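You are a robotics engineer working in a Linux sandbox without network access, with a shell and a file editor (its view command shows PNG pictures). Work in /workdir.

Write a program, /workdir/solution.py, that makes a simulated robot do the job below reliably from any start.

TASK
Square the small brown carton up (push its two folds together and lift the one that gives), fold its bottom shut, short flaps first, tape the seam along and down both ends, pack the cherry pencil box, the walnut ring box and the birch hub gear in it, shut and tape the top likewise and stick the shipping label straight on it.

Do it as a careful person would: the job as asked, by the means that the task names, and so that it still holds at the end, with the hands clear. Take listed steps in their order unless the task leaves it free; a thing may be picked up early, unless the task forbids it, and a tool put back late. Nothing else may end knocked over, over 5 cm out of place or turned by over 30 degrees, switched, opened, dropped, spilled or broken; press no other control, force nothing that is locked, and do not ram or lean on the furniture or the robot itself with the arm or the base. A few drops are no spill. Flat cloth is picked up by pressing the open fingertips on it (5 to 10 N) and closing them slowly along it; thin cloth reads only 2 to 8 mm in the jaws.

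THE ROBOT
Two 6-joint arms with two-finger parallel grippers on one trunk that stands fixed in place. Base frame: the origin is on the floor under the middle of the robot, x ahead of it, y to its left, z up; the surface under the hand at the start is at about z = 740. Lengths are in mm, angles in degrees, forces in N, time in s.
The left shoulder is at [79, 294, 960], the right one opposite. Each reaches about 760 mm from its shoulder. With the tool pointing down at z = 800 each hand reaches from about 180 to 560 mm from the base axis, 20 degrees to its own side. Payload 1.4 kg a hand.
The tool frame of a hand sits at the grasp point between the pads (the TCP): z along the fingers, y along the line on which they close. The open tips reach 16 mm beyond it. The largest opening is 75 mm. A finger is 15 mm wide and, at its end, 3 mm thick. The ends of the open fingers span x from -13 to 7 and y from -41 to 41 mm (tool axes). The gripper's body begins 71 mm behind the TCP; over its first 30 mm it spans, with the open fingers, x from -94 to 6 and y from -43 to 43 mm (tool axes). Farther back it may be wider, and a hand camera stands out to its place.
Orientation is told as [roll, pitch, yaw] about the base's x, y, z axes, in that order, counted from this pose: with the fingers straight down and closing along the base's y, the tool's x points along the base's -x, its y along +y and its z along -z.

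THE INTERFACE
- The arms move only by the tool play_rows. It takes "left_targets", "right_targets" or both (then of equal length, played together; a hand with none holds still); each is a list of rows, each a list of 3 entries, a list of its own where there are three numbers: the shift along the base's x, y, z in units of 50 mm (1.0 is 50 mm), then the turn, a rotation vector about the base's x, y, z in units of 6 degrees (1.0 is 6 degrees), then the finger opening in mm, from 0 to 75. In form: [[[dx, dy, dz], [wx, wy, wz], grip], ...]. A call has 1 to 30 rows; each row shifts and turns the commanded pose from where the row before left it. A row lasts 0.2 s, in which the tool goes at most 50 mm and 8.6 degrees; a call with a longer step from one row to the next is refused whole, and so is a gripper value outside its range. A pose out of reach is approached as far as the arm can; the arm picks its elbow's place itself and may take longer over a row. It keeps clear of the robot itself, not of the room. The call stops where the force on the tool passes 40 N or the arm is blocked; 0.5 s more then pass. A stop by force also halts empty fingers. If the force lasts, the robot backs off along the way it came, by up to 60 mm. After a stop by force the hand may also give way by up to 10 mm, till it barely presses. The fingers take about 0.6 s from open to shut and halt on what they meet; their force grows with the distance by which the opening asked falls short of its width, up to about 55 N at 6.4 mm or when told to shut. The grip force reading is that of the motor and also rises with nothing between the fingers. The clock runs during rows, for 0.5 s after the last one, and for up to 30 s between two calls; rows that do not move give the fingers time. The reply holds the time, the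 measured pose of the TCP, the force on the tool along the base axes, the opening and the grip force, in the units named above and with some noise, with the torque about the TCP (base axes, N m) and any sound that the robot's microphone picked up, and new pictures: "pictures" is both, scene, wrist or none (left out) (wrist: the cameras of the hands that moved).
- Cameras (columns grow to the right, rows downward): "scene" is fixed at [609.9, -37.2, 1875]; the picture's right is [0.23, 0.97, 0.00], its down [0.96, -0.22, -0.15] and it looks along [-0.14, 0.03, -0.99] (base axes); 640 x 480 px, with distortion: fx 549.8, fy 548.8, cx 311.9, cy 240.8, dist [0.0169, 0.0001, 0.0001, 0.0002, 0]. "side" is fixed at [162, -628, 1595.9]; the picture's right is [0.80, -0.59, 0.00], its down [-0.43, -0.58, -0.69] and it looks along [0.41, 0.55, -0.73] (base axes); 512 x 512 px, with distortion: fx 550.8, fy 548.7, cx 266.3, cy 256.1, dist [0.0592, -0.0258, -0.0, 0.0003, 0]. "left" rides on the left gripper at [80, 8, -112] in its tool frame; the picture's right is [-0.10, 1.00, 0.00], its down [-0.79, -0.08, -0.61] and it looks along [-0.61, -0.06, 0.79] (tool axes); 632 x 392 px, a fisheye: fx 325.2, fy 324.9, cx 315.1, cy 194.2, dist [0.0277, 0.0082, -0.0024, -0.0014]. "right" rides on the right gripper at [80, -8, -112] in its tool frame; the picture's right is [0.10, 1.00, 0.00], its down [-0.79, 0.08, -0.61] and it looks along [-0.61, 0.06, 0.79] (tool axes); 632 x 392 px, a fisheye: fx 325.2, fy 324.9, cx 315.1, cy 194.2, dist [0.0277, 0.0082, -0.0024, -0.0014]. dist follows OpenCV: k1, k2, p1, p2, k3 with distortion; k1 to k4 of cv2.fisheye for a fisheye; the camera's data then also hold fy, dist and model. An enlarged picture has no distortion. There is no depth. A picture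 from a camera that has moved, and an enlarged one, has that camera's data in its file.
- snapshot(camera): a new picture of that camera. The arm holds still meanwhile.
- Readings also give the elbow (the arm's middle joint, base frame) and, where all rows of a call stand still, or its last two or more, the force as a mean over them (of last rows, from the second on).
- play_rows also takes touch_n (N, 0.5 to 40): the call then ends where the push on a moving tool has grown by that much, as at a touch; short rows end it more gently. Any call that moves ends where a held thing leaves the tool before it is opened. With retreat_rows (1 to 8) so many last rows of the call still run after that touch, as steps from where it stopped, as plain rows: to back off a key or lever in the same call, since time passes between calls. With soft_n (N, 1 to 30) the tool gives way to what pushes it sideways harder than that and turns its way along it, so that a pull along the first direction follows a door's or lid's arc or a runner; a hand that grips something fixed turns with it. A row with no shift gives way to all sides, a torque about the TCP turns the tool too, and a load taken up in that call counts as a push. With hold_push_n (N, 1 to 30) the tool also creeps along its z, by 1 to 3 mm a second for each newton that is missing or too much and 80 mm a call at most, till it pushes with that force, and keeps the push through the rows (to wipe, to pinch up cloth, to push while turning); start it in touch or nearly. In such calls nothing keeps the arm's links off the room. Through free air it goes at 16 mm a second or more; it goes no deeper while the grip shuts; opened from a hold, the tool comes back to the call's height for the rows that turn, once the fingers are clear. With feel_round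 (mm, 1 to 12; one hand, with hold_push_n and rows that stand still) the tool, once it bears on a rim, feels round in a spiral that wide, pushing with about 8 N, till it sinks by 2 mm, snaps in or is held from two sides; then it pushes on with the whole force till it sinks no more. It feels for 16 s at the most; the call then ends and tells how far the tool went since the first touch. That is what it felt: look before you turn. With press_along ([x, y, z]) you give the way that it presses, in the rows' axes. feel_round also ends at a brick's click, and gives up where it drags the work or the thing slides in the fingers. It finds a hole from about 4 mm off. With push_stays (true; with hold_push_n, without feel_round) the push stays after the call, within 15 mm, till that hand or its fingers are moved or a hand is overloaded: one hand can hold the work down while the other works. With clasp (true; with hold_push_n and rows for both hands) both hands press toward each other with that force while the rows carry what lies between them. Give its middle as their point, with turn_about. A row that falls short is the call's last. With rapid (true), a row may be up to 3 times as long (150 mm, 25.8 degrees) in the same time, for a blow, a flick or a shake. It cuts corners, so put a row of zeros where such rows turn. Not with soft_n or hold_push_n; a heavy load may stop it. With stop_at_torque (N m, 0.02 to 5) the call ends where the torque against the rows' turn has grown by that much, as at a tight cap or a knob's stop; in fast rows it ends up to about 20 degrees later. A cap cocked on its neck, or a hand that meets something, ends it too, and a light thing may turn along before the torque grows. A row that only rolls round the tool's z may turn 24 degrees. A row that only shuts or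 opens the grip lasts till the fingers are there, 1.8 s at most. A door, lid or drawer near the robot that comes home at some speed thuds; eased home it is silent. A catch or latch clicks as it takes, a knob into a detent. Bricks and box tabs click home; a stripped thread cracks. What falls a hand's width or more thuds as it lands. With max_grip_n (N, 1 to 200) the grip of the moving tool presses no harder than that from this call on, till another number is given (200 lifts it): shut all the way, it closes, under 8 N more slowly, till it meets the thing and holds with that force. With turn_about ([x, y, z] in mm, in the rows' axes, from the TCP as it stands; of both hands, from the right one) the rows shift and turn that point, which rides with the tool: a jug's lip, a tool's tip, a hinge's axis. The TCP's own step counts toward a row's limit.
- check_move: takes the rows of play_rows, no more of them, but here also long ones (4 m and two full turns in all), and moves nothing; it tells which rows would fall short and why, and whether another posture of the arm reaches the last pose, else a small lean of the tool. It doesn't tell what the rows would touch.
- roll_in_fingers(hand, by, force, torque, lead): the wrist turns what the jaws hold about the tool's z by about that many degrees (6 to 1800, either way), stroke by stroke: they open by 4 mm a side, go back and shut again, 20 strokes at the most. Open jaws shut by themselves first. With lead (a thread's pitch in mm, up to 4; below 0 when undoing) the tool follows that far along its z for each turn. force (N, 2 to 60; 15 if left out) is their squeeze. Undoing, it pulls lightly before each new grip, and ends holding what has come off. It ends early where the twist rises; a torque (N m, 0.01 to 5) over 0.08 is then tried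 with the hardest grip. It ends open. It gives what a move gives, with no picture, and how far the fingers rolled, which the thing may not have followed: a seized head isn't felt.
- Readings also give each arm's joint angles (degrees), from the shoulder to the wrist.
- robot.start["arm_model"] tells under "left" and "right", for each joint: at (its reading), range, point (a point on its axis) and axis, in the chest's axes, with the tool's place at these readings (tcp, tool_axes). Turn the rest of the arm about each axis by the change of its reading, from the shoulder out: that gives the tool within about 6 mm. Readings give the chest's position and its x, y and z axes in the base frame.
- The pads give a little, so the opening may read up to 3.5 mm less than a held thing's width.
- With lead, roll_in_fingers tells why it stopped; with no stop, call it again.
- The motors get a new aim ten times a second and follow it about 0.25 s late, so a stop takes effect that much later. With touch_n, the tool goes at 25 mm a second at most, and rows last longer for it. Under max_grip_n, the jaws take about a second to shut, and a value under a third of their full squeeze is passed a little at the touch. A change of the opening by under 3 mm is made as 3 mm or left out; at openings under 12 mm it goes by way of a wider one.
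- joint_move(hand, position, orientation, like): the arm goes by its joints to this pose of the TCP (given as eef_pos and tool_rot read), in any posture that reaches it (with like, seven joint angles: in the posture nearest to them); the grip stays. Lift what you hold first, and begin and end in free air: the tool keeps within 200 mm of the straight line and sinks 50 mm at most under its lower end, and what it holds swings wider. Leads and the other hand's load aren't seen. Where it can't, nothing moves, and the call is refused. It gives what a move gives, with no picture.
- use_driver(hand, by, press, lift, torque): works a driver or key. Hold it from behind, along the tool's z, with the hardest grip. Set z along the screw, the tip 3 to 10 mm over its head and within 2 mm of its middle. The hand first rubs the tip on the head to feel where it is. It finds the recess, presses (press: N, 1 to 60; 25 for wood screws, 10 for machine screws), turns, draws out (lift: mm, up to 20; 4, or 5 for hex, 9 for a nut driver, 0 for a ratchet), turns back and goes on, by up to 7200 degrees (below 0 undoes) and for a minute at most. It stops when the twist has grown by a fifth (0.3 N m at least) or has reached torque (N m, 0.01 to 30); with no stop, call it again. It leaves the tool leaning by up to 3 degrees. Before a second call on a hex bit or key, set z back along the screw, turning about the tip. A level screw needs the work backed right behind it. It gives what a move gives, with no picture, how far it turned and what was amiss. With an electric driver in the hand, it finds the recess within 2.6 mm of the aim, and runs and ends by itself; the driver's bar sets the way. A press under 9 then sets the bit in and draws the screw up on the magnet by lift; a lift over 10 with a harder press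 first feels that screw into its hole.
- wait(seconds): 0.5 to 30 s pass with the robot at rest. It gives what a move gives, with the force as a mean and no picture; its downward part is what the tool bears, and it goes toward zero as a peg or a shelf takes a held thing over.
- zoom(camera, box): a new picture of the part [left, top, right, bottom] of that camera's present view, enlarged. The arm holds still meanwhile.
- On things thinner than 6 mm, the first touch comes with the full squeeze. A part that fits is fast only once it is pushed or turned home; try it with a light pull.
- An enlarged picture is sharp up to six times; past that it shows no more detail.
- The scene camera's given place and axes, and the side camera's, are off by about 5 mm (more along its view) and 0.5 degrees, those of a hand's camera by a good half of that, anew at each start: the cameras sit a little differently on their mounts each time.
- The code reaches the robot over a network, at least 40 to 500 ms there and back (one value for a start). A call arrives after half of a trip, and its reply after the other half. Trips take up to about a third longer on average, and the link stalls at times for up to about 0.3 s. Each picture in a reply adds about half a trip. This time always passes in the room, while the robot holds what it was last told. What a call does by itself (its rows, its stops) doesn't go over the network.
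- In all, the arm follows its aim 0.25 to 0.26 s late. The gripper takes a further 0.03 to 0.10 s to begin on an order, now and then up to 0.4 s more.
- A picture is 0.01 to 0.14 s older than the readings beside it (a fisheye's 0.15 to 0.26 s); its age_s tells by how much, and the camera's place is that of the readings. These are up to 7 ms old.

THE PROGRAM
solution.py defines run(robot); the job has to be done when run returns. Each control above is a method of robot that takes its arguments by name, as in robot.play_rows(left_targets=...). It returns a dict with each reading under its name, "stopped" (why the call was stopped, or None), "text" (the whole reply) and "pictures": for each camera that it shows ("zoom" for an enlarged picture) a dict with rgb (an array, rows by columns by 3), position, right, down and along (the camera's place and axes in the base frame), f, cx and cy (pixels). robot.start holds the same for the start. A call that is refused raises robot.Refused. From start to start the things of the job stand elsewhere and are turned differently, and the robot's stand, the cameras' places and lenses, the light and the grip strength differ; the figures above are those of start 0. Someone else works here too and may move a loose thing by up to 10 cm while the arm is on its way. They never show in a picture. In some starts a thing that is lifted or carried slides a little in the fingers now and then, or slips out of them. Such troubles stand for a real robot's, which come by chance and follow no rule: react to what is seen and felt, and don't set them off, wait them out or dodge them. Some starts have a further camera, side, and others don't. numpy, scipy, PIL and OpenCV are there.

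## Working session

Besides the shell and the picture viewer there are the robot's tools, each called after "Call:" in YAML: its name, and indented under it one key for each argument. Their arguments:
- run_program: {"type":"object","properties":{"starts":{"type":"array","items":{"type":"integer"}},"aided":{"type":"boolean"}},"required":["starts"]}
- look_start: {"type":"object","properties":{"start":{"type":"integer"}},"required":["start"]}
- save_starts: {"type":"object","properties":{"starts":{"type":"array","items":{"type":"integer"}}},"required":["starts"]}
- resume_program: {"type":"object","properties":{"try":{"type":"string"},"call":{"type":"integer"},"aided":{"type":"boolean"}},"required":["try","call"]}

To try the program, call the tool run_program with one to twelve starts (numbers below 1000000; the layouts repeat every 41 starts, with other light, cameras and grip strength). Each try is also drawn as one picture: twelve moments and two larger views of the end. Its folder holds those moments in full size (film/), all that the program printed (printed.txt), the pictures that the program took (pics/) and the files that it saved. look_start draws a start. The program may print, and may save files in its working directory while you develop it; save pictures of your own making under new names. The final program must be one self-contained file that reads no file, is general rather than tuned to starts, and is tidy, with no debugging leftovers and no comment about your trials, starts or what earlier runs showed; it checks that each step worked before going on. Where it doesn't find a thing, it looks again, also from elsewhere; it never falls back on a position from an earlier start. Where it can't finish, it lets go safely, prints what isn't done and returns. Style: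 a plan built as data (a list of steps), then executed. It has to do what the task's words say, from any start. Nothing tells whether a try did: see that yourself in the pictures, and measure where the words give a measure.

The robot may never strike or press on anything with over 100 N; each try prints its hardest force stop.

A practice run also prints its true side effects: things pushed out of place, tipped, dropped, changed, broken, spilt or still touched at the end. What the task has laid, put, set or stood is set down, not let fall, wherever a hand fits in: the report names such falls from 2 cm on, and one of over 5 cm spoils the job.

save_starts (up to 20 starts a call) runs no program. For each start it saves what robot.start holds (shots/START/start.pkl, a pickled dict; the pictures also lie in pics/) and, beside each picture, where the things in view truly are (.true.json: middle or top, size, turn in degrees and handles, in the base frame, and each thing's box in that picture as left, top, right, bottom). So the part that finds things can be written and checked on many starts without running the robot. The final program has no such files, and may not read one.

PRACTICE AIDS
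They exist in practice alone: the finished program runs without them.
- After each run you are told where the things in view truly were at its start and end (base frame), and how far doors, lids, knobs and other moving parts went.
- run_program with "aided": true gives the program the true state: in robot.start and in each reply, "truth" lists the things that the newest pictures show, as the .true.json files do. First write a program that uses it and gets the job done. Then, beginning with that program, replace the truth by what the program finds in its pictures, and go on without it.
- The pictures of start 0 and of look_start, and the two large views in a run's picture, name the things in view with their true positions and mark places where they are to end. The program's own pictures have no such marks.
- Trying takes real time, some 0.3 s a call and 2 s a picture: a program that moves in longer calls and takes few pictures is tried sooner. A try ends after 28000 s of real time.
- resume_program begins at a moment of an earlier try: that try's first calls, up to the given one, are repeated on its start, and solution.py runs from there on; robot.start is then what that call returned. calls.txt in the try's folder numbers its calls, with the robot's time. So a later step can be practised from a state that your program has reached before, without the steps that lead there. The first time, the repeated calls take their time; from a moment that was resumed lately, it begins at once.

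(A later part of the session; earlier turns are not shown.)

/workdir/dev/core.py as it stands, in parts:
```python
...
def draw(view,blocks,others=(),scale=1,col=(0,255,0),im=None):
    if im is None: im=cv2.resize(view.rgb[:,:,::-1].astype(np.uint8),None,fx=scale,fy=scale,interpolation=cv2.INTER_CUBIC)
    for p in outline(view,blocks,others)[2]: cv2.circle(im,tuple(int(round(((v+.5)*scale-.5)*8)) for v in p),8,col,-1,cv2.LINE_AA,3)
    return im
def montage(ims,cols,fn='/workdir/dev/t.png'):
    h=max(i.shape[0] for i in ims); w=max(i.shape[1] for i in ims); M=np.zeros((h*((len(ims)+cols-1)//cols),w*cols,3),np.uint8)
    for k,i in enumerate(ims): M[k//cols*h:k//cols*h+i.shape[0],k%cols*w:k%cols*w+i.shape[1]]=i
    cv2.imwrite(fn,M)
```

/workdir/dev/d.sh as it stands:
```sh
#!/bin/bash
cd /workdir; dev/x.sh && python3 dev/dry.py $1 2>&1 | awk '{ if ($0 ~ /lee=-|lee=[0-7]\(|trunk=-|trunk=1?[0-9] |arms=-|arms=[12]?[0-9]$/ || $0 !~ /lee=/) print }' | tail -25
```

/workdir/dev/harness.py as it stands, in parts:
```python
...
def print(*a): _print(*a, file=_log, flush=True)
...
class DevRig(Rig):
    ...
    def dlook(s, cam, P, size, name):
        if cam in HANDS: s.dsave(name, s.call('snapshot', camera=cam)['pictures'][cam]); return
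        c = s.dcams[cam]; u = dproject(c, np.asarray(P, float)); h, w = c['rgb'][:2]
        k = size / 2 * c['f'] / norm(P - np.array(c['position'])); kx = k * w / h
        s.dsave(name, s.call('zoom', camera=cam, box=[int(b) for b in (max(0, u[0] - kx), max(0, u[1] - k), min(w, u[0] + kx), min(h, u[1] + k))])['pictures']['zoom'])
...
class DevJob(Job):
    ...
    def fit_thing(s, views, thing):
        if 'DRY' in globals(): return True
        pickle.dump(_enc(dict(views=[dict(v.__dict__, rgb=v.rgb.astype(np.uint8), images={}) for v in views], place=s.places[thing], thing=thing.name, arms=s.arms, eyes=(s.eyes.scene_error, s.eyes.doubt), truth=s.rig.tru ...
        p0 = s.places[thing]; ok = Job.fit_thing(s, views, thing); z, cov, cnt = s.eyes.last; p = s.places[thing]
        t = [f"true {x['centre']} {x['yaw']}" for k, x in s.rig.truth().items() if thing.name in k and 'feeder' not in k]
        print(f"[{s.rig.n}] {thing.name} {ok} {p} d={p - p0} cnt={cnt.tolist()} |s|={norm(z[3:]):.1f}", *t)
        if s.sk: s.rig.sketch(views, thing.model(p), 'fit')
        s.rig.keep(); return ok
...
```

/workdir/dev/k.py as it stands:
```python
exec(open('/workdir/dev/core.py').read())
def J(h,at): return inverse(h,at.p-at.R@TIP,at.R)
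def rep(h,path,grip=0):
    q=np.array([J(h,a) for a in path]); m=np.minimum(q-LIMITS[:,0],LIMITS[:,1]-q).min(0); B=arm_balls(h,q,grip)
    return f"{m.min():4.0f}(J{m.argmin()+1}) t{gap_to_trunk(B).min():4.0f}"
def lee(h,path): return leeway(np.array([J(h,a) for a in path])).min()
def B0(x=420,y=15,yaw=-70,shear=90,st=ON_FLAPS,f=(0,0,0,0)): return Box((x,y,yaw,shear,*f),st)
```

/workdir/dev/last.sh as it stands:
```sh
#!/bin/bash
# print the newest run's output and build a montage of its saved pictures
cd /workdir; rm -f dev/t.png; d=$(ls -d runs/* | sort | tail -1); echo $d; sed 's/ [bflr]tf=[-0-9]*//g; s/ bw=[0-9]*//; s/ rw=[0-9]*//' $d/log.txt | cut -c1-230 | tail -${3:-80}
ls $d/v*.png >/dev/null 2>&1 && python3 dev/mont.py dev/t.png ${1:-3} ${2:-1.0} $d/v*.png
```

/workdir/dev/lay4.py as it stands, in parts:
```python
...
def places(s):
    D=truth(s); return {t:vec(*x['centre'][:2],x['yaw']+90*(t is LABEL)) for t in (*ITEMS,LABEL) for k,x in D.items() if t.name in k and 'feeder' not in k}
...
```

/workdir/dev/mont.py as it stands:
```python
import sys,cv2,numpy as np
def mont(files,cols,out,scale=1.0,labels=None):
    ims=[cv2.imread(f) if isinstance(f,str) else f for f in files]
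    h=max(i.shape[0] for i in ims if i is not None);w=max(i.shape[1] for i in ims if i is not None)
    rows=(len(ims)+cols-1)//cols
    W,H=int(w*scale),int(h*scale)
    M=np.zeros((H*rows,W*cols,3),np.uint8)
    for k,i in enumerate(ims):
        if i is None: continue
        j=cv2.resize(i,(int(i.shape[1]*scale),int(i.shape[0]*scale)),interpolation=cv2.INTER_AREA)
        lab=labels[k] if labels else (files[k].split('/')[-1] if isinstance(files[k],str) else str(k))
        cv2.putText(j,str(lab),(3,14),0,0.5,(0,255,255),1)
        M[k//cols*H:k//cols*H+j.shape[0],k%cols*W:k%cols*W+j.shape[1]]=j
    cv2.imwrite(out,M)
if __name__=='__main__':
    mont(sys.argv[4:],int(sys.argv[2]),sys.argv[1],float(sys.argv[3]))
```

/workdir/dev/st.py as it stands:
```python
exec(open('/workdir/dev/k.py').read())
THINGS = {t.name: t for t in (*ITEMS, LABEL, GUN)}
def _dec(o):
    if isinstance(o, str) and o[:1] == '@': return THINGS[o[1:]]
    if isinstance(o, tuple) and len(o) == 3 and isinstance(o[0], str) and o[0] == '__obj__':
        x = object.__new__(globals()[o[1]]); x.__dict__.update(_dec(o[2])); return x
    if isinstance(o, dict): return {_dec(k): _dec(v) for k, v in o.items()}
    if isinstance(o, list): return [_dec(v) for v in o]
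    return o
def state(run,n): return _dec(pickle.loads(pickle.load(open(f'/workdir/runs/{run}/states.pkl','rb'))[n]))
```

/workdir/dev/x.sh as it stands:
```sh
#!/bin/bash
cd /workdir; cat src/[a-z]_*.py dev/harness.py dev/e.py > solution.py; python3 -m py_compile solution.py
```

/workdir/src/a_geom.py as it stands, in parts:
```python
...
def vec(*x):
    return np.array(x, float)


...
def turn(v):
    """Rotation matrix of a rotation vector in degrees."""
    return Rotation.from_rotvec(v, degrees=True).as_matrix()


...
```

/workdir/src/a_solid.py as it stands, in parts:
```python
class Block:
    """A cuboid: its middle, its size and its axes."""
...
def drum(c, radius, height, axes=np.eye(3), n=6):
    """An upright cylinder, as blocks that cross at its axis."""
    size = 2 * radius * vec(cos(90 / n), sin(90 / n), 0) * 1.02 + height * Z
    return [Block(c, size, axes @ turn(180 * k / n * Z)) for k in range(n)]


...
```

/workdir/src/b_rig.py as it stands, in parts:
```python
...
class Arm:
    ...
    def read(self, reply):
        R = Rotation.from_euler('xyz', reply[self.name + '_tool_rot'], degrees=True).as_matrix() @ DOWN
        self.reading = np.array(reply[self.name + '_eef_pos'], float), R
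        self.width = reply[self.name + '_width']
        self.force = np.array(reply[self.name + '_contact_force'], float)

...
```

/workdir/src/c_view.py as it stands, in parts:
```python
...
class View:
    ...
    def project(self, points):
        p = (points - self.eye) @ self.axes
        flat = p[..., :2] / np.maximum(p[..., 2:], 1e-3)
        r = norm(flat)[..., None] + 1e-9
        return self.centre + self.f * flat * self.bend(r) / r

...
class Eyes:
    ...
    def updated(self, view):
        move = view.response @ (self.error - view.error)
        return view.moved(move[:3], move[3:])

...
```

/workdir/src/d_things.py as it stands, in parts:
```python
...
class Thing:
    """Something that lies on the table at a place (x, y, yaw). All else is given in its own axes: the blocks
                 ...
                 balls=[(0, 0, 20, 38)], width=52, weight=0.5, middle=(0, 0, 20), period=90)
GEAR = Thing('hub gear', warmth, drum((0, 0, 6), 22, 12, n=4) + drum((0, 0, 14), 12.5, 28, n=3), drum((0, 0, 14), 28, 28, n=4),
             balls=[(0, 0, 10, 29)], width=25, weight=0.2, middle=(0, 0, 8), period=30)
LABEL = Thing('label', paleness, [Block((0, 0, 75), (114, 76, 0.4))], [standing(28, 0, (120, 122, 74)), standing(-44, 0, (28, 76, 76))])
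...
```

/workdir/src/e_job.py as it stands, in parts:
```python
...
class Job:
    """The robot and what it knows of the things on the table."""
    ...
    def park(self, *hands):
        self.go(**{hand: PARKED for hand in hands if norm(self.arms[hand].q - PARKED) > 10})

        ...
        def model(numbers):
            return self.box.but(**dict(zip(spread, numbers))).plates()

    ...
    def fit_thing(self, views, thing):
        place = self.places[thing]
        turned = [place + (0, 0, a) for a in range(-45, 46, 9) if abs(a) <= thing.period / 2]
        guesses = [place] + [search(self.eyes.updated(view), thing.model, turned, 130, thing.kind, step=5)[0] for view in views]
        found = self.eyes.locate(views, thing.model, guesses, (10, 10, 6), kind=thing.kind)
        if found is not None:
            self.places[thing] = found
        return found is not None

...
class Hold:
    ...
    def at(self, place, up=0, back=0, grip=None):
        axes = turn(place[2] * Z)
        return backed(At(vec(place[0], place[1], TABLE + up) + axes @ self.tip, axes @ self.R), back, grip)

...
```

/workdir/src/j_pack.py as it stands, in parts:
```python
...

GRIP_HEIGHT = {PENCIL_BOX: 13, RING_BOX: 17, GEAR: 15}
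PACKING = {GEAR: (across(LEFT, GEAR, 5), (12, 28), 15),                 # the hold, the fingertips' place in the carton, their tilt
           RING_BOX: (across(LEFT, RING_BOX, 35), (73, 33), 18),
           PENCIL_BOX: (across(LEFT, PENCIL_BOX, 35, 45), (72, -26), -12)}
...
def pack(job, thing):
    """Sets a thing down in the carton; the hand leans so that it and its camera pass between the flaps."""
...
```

```bash
cd /workdir; dev/last.sh 4 0.55 90 | cut -c1-190; ls runs/070*/v*.png | wc -l
```

```text
runs/070_start22
[254] fit True [440.1 -39.4 -35.6  87.4  90.   89.8  89.9  89.5] d=[-0.4  0.2 -0.  -0.1] cnt=[[265, 235], [64, 60], [62, 51]] |s|=2.2 err [-4.2  0.4  0.5] -0.6 tips [ 0.  -0.8  0.2] [ 2.1 -0
    C [397.0, -100.0, 866.0] yaw -35.0 tilt 90 bbf=90 fbf=90 lbf=90 rbf=90 lw=88
    C [394.0, -96.0, 866.0] yaw -35.0 tilt 90 bbf=90 fbf=90 lbf=90 rbf=90 lw=88
    C [373.0, -112.0, 1019.0] yaw -52.0 tilt 103 bbf=90 fbf=90 lbf=90 rbf=90 lw=88
    C [422.0, -45.0, 1113.0] yaw -67.0 tilt 134 bbf=90 fbf=90 lbf=90 rbf=90 lw=88
    C [491.0, 5.0, 1056.0] yaw -82.0 tilt 171 bbf=90 fbf=90 lbf=90 rbf=90 lw=88
    C [487.0, 20.0, 806.0] yaw -88.0 tilt 95 bbf=90 lbf=90 rbf=90 lw=88
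    C [486.0, 19.0, 792.0] yaw -87.0 tilt 90 bbf=90 fbf=90 lbf=90 rbf=90 lw=88
[280] fit True [405.   12.1 -87.   92.5  -0.2   0.6   0.9   0.4] d=[-10.   -2.9  -2.    2.5] cnt=[[288, 222], [159, 149], [61, 30]] |s|=3.2 err [-4.9  0.4  1.5] 0.0 tips [ 0.9 -0.8  1.3] [-1
    C [486.0, 19.0, 792.0] yaw -87.0 tilt 90 bbf=90 lbf=90 rbf=90 lw=88
TURNED 280
[286] hub gear False [591. 228. -20.] d=[0. 0. 0.] cnt=[[0, 0], [35, 17]] |s|=0.1 true [591.0, 228.0, 754.0] -50.0
[290] hub gear True [590.2 223.  -11.1] d=[-0.8 -5.   8.9] cnt=[[24, 14], [0, 0]] |s|=0.0 true [591.0, 228.0, 754.0] -50.0
[294] hub gear False [590.2 223.  -11.1] d=[0. 0. 0.] cnt=[[21, 9], [0, 0]] |s|=0.1 true [591.0, 228.0, 754.0] -50.0
[298] hub gear False [590.2 223.  -11.1] d=[0. 0. 0.] cnt=[[26, 11], [0, 0]] |s|=0.0 true [591.0, 228.0, 754.0] -50.0
[302] hub gear False [590.2 223.  -11.1] d=[0. 0. 0.] cnt=[[30, 12], [44, 19]] |s|=0.7 true [591.0, 228.0, 754.0] -50.0
 print('PACKED',t.name,b.n)
    ~~~~^^^^^
  File "solution.py", line 1522, in pack
    lay_ready(job, thing)
    ~~~~~~~~~^^^^^^^^^^^^
  File "solution.py", line 1499, in lay_ready
    hold = pick(job, *holds[hand])
  File "solution.py", line 1043, in pick
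    place = job.find(thing, hand, free=[hand])
  File "solution.py", line 973, in find
    self.seek(thing.name, lambda views: self.fit_thing(views, thing), middle, thing.span + 240, hands, free)
    ~~~~~~~~~^^^^^^^^^^^^^^^^^^^^^^^^^^^^^^^^^^^^^^^^^^^^^^^^^^^^^^^^^^^^^^^^^^^^^^^^^^^^^^^^^^^^^^^^^^^^^^^
  File "solution.py", line 969, in seek
    raise Fault(f'the {name} is not to be seen')
<run_path>.Fault: the hub gear is not to be seen

11
```

View /workdir/dev/t.png

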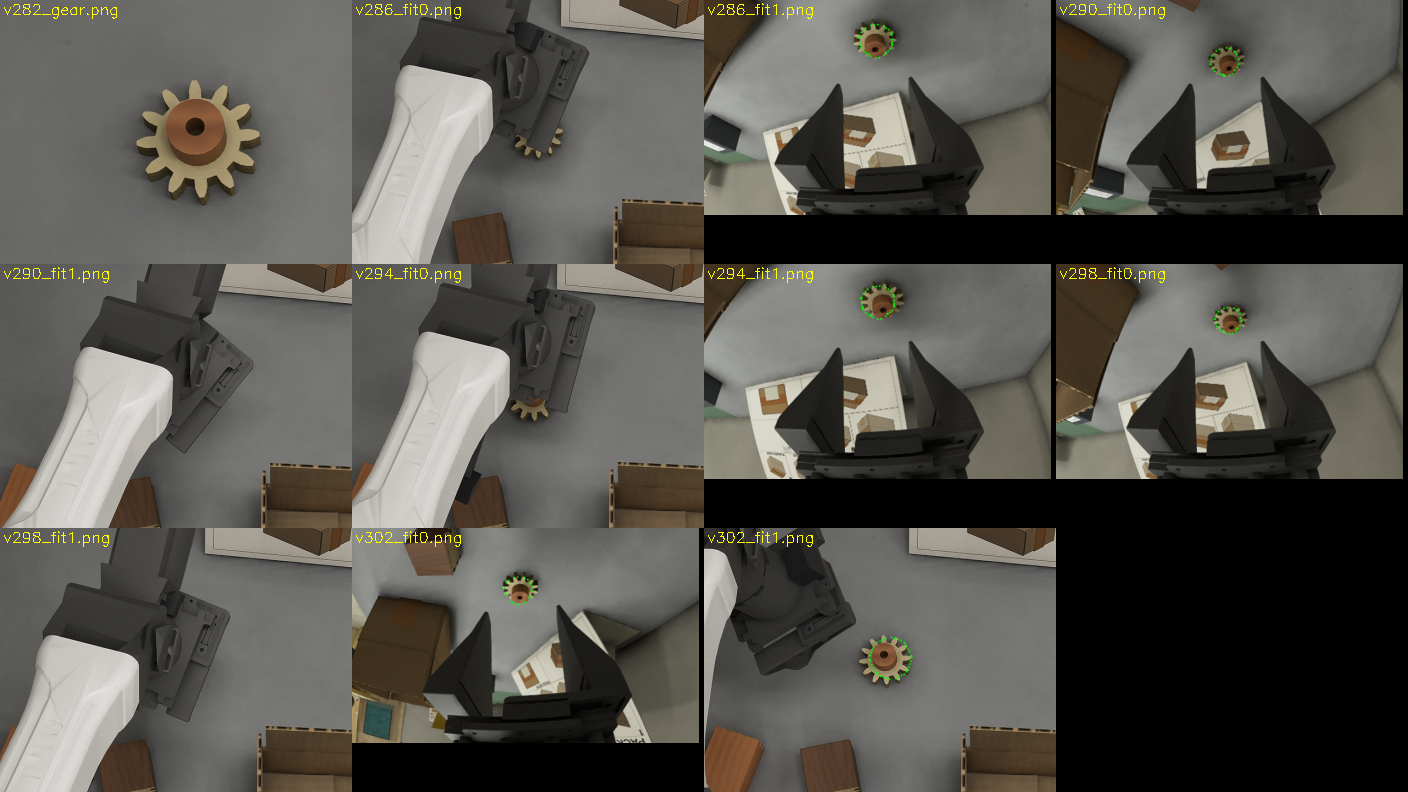

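```bash
cd /workdir
cat > dev/g3.py <<'EOF'
exec(open('/workdir/dev/st.py').read())
def load(fn):
    d=_dec(pickle.load(open(fn,'rb'))); views=[]
    for v in d['views']:
        x=object.__new__(View); x.__dict__.update(v); x.rgb=x.rgb.astype(np.float32); x.images={}; views.append(x)
    class R: pass
    rig=R(); rig.arms=d['arms']; rig.left,rig.right=d['arms'][LEFT],d['arms'][RIGHT]; rig.move=None
    e=object.__new__(Eyes); e.rig=rig; e.scene_error,e.doubt=d['eyes']; rig.eyes=e
    return d,views,Job(rig)
if __name__=='__main__':
  ims=[]
  for th in (8,10,12):
    GEAR.shape=[Block((0,0,th/2),(54,4.5,th),turn(a*Z)) for a in range(0,180,30)]+drum((0,0,th/2),19,th,n=4)+drum((0,0,14),12.5,28,n=4)
    for n in (286,290,294,298,302):
        d,views,j=load(f'/workdir/runs/070_start22/t{n}.pkl'); j.places[GEAR]=d['place']+(8,-6,0); t=time.time(); ok=j.fit_thing(views,GEAR); print(th,n,ok,j.places[GEAR],j.eyes.last[2].tolist(),round(time.time()-t,1))
        if th==10:
          for v in views:
            v=j.eyes.updated(v); c=v.project(vec(591,228,750)).astype(int); im=draw(v,GEAR.model(j.places[GEAR]),scale=3); ims.append(np.pad(im,((300,300),(300,300),(0,0)))[c[1]*3+150:c[1]*3+450,c[0]*3+150:c[0]*3+450])
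  montage([ims[k] for k in (1,2,5,8,9)],5)
EOF
python3 dev/g3.py
```

```text
8 286 True [590.6 226.4 -21.3] [[0, 0], [30, 20]] 0.7
8 290 True [591.4 225.1 -20.7] [[28, 20], [0, 0]] 0.7
8 294 True [590.  229.6 -18.6] [[0, 0], [29, 21]] 0.7
8 298 True [591.5 226.8 -18.7] [[27, 21], [0, 0]] 0.7
8 302 True [587.6 228.4 -20. ] [[27, 21], [68, 57]] 0.7
10 286 True [589.3 227.1 -20.9] [[0, 0], [28, 22]] 0.8
10 290 True [590.9 226.3 -18.5] [[26, 22], [0, 0]] 0.7
10 294 True [589.7 229.6 -19.1] [[0, 0], [26, 21]] 0.7
10 298 True [591.8 226.7 -19.5] [[25, 22], [0, 0]] 0.6
10 302 True [587.3 228.5 -19.3] [[27, 22], [77, 70]] 0.7
12 286 True [589.  227.2 -20.7] [[0, 0], [37, 34]] 0.7
12 290 True [591.3 225.8 -20.4] [[25, 22], [0, 0]] 0.6
12 294 True [589.4 229.5 -19.7] [[0, 0], [36, 30]] 0.7
12 298 True [590.  226.9 -19.3] [[25, 23], [0, 0]] 0.7
12 302 True [586.7 228.2 -19.9] [[23, 19], [75, 71]] 0.7
```

View /workdir/dev/t.png

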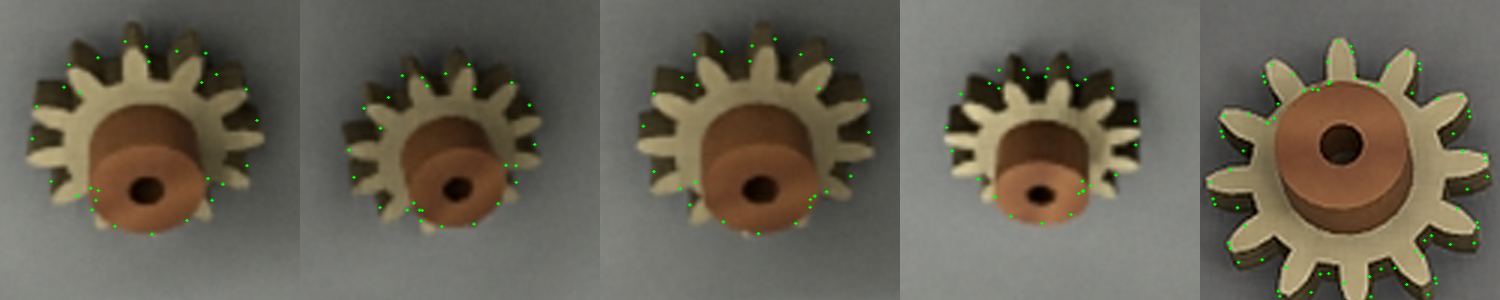

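```bash
cd /workdir; python3 - <<'EOF'
s=open('src/d_things.py').read()
s=s.replace("""GEAR = Thing('hub gear', warmth, drum((0, 0, 6), 22, 12, n=4) + drum((0, 0, 14), 12.5, 28, n=3), drum((0, 0, 14), 28, 28, n=4),
             balls=[(0, 0, 10, 29)],""","""GEAR = Thing('hub gear', warmth, [Block((0, 0, 6), (54, 4.5, 12), turn(a * Z)) for a in range(0, 180, 30)]
             + drum((0, 0, 6), 19, 12, n=4) + drum((0, 0, 14), 12.5, 28, n=4), drum((0, 0, 14), 28, 28, n=4),
             balls=[(0, 0, 10, 29)],""")
open('src/d_things.py','w').write(s)
EOF
sed -i 's/for a in range(-45, 46, 9) if abs/for a in np.linspace(-45, 45, 13) if abs/' src/e_job.py; sed -i 's/GEAR: 15}/GEAR: 16}/' src/j_pack.py
cat > dev/e.py <<'EOF'
def exp(robot):
    j = DevJob(robot,('070_start22',282)); b=j.rig; b.verbose=True; j.sk=False
    for t in PACKING:
        pack(j,t); print('PACKED',t.name,b.n)
    j.park(LEFT); b.dlook('scene',j.box.at(),300,'all')
EOF
dev/d.sh
```

```text
(no output)
```

Call:
resume_program:
  try: "070_start22"
  call: 282
  aided: true

```text
start 22: the program ran to its end; ended at 495 s after 12 calls; force stops 0; side effects: none; picture: runs/071_start22/film.png
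truly, at the start (base frame, mm): small brown carton middle [445.0, 52.0, 742.0], turned -90.0 degrees; cherry pencil box middle [417.0, 385.0, 757.0], turned -13.0 degrees; small brown carton inside top [400.0, 52.0, 818.0], turned -90.0 degrees; walnut ring box middle [461.0, 268.0, 760.0], turned 17.0 degrees; birch hub gear middle [591.0, 228.0, 754.0], turned -50.0 degrees; shipping label middle [590.0, -333.0, 815.0], turned -90.0 degrees; small brown carton back bottom flap middle [356.0, -98.0, 751.0], turned to 0.0 degrees (shut 90.0, open 0.0); small brown carton right bottom flap middle [360.0, -133.0, 744.0], turned to -0.0 degrees (shut 90.0, open 0.0); small brown carton front bottom flap middle [356.0, 52.0, 742.0], turned to 0.0 degrees (shut 90.0, open 0.0); small brown carton back wall middle [445.0, -98.0, 751.0], turned to 178.0 degrees (shut 90.0, open 0.0); small brown carton left bottom flap middle [360.0, 87.0, 748.0], turned to 0.0 degrees (shut 90.0, open 0.0); small brown carton right wall middle [445.0, -133.0, 744.0], turned to 2.0 degrees (shut 90.0, open 0.0); small brown carton left wall middle [445.0, 87.0, 748.0], turned to 2.0 degrees (shut 90.0, open 0.0); small brown carton back top flap middle [534.0, -98.0, 751.0], turned to 0.0 degrees (shut 90.0, open 0.0); small brown carton right top flap middle [530.0, -133.0, 744.0], turned to -0.0 degrees (shut 90.0, open 0.0); small brown carton front top flap middle [534.0, 52.0, 742.0], turned to 0.0 degrees (shut 90.0, open 0.0)
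truly, at the end (base frame, mm): small brown carton middle [486.0, 19.0, 792.0], turned -87.0 degrees; cherry pencil box middle [417.0, 385.0, 757.0], turned -13.0 degrees; small brown carton inside top [409.0, 15.0, 748.0], turned -87.0 degrees; walnut ring box middle [461.0, 268.0, 760.0], turned 17.0 degrees; birch hub gear middle [637.0, 295.0, 754.0], turned -57.0 degrees; shipping label middle [590.0, -333.0, 815.0], turned -90.0 degrees; small brown carton left wall middle [403.0, 123.0, 792.0], turned to 87.5 degrees (shut 90.0, open 0.0); small brown carton left bottom flap middle [407.0, 85.0, 746.0], turned to 89.9 degrees (shut 90.0, open 0.0); small brown carton left top flap middle [403.0, 124.0, 877.0], turned to -0.5 degrees (shut 90.0, open 0.0); small brown carton front bottom flap middle [448.0, 17.0, 742.0], turned to 90.2 degrees (shut 90.0, open 0.0); small brown carton front top flap middle [486.0, 19.0, 881.0], turned to 0.4 degrees (shut 90.0, open 0.0); small brown carton back bottom flap middle [371.0, 7.0, 742.0], turned to 90.1 degrees (shut 90.0, open 0.0); carton leaflet middle [814.0, 7.0, 873.0], turned -90.0 degrees; small brown carton back wall middle [333.0, 5.0, 792.0], turned to 92.5 degrees (shut 90.0, open 0.0); small brown carton right top flap middle [415.0, -99.0, 877.0], turned to 0.9 degrees (shut 90.0, open 0.0); small brown carton right bottom flap middle [412.0, -62.0, 746.0], turned to 89.8 degrees (shut 90.0, open 0.0)
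truly, parts that move: small brown carton back bottom flap turns from 90 (shut) to 0 (open) degrees: 0 at the start, 0 to 90.3 on the way, 90.1 at the end; small brown carton right bottom flap turns from 90 (shut) to 0 (open) degrees: -0 at the start, -0 to 90 on the way, 89.8 at the end; small brown carton front bottom flap turns from 90 (shut) to 0 (open) degrees: 0 at the start, 0 to 90.2 on the way, 90.2 at the end; small brown carton back wall turns from 90 (shut) to 0 (open) degrees: 178 at the start, 92.4 to 178 on the way, 92.5 at the end; small brown carton left bottom flap turns from 90 (shut) to 0 (open) degrees: 0 at the start, 0 to 90 on the way, 89.9 at the end; small brown carton right wall turns from 90 (shut) to 0 (open) degrees: 2 at the start, 2 to 87.6 on the way, 87.5 at the end; small brown carton left wall turns from 90 (shut) to 0 (open) degrees: 2 at the start, 2 to 87.6 on the way, 87.5 at the end; small brown carton back top flap turns from 90 (shut) to 0 (open) degrees: 0 at the start, 0 to 1 on the way, 1 at the end
```

```bash
cd /workdir; dev/last.sh 4 0.65 90 | cut -c1-170
```

```text
runs/071_start22
[286] hub gear True [588.9 227.  -20.7] d=[-2.1 -1.  -0.7] cnt=[[0, 0], [37, 35]] |s|=0.1 true [591.0, 228.0, 754.0] -50.0
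[294] grip t=495.2
    l p=[585.8 228.8 756.1] e=[-3.1  1.8 -2.3] er=[0.1 0.4 0.2] F=[-6.6  1.2  0.4] w=0.0 q=[  8  53  73  34  86 -12]
Traceback (most recent call last):
  File "solution.py", line 1652, in run
    try: exp(robot)
         ~~~^^^^^^^
  File "solution.py", line 1659, in exp
    pack(j,t); print('PACKED',t.name,b.n)
    ~~~~^^^^^
  File "solution.py", line 1523, in pack
    lay_ready(job, thing)
    ~~~~~~~~~^^^^^^^^^^^^
  File "solution.py", line 1500, in lay_ready
    hold = pick(job, *holds[hand])
  File "solution.py", line 1054, in pick
    check_hold(job, hold)
    ~~~~~~~~~~^^^^^^^^^^^
  File "solution.py", line 1032, in check_hold
    raise Fault(f'the {hold.thing.name} is not in the fingers')
<run_path>.Fault: the hub gear is not in the fingers
```

```bash
cd /workdir && ls src dev && wc -l src/*.py dev/harness.py dev/e.py
```

```text
dev:
L.py
cal1.pkl
cal1.py
cal2.py
cal3.py
cal4.py
cal5.py
cal6.py
cal7.py
cal8.py
core.py
d.sh
dry.py
e.py
f1.py
g1.py
g2.py
g3.py
harness.py
k.py
kin.py
last.sh
lay.py
lay2.py
lay3.py
lay4.py
lib0.py
lib1.py
m0.png
m1.png
mk.sh
mont.py
o1.py
o1_1.pkl
o1_2.pkl
o1_3.pkl
o1_4.pkl
o1a.txt
o1b.txt
o2.py
o3.py
old_steps.py
p1.py
q.py
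rect.py
s1.py
s10.py
s11.py
s12.py
s2.py
s3.py
s4.py
s5.py
s6.py
s7.py
s8.py
s9.py
st.py
tmp.py
win.py
x.sh

src:
a_geom.py
a_solid.py
b_rig.py
c_view.py
d_box.py
d_things.py
e_job.py
f_form.py
g_flaps.py
h_tape.py
i_turn.py
j_pack.py
  178 src/a_geom.py
   37 src/a_solid.py
  263 src/b_rig.py
  314 src/c_view.py
   63 src/d_box.py
   34 src/d_things.py
  190 src/e_job.py
  101 src/f_form.py
  152 src/g_flaps.py
   94 src/h_tape.py
   41 src/i_turn.py
   70 src/j_pack.py
  118 dev/harness.py
    5 dev/e.py
 1660 total
```

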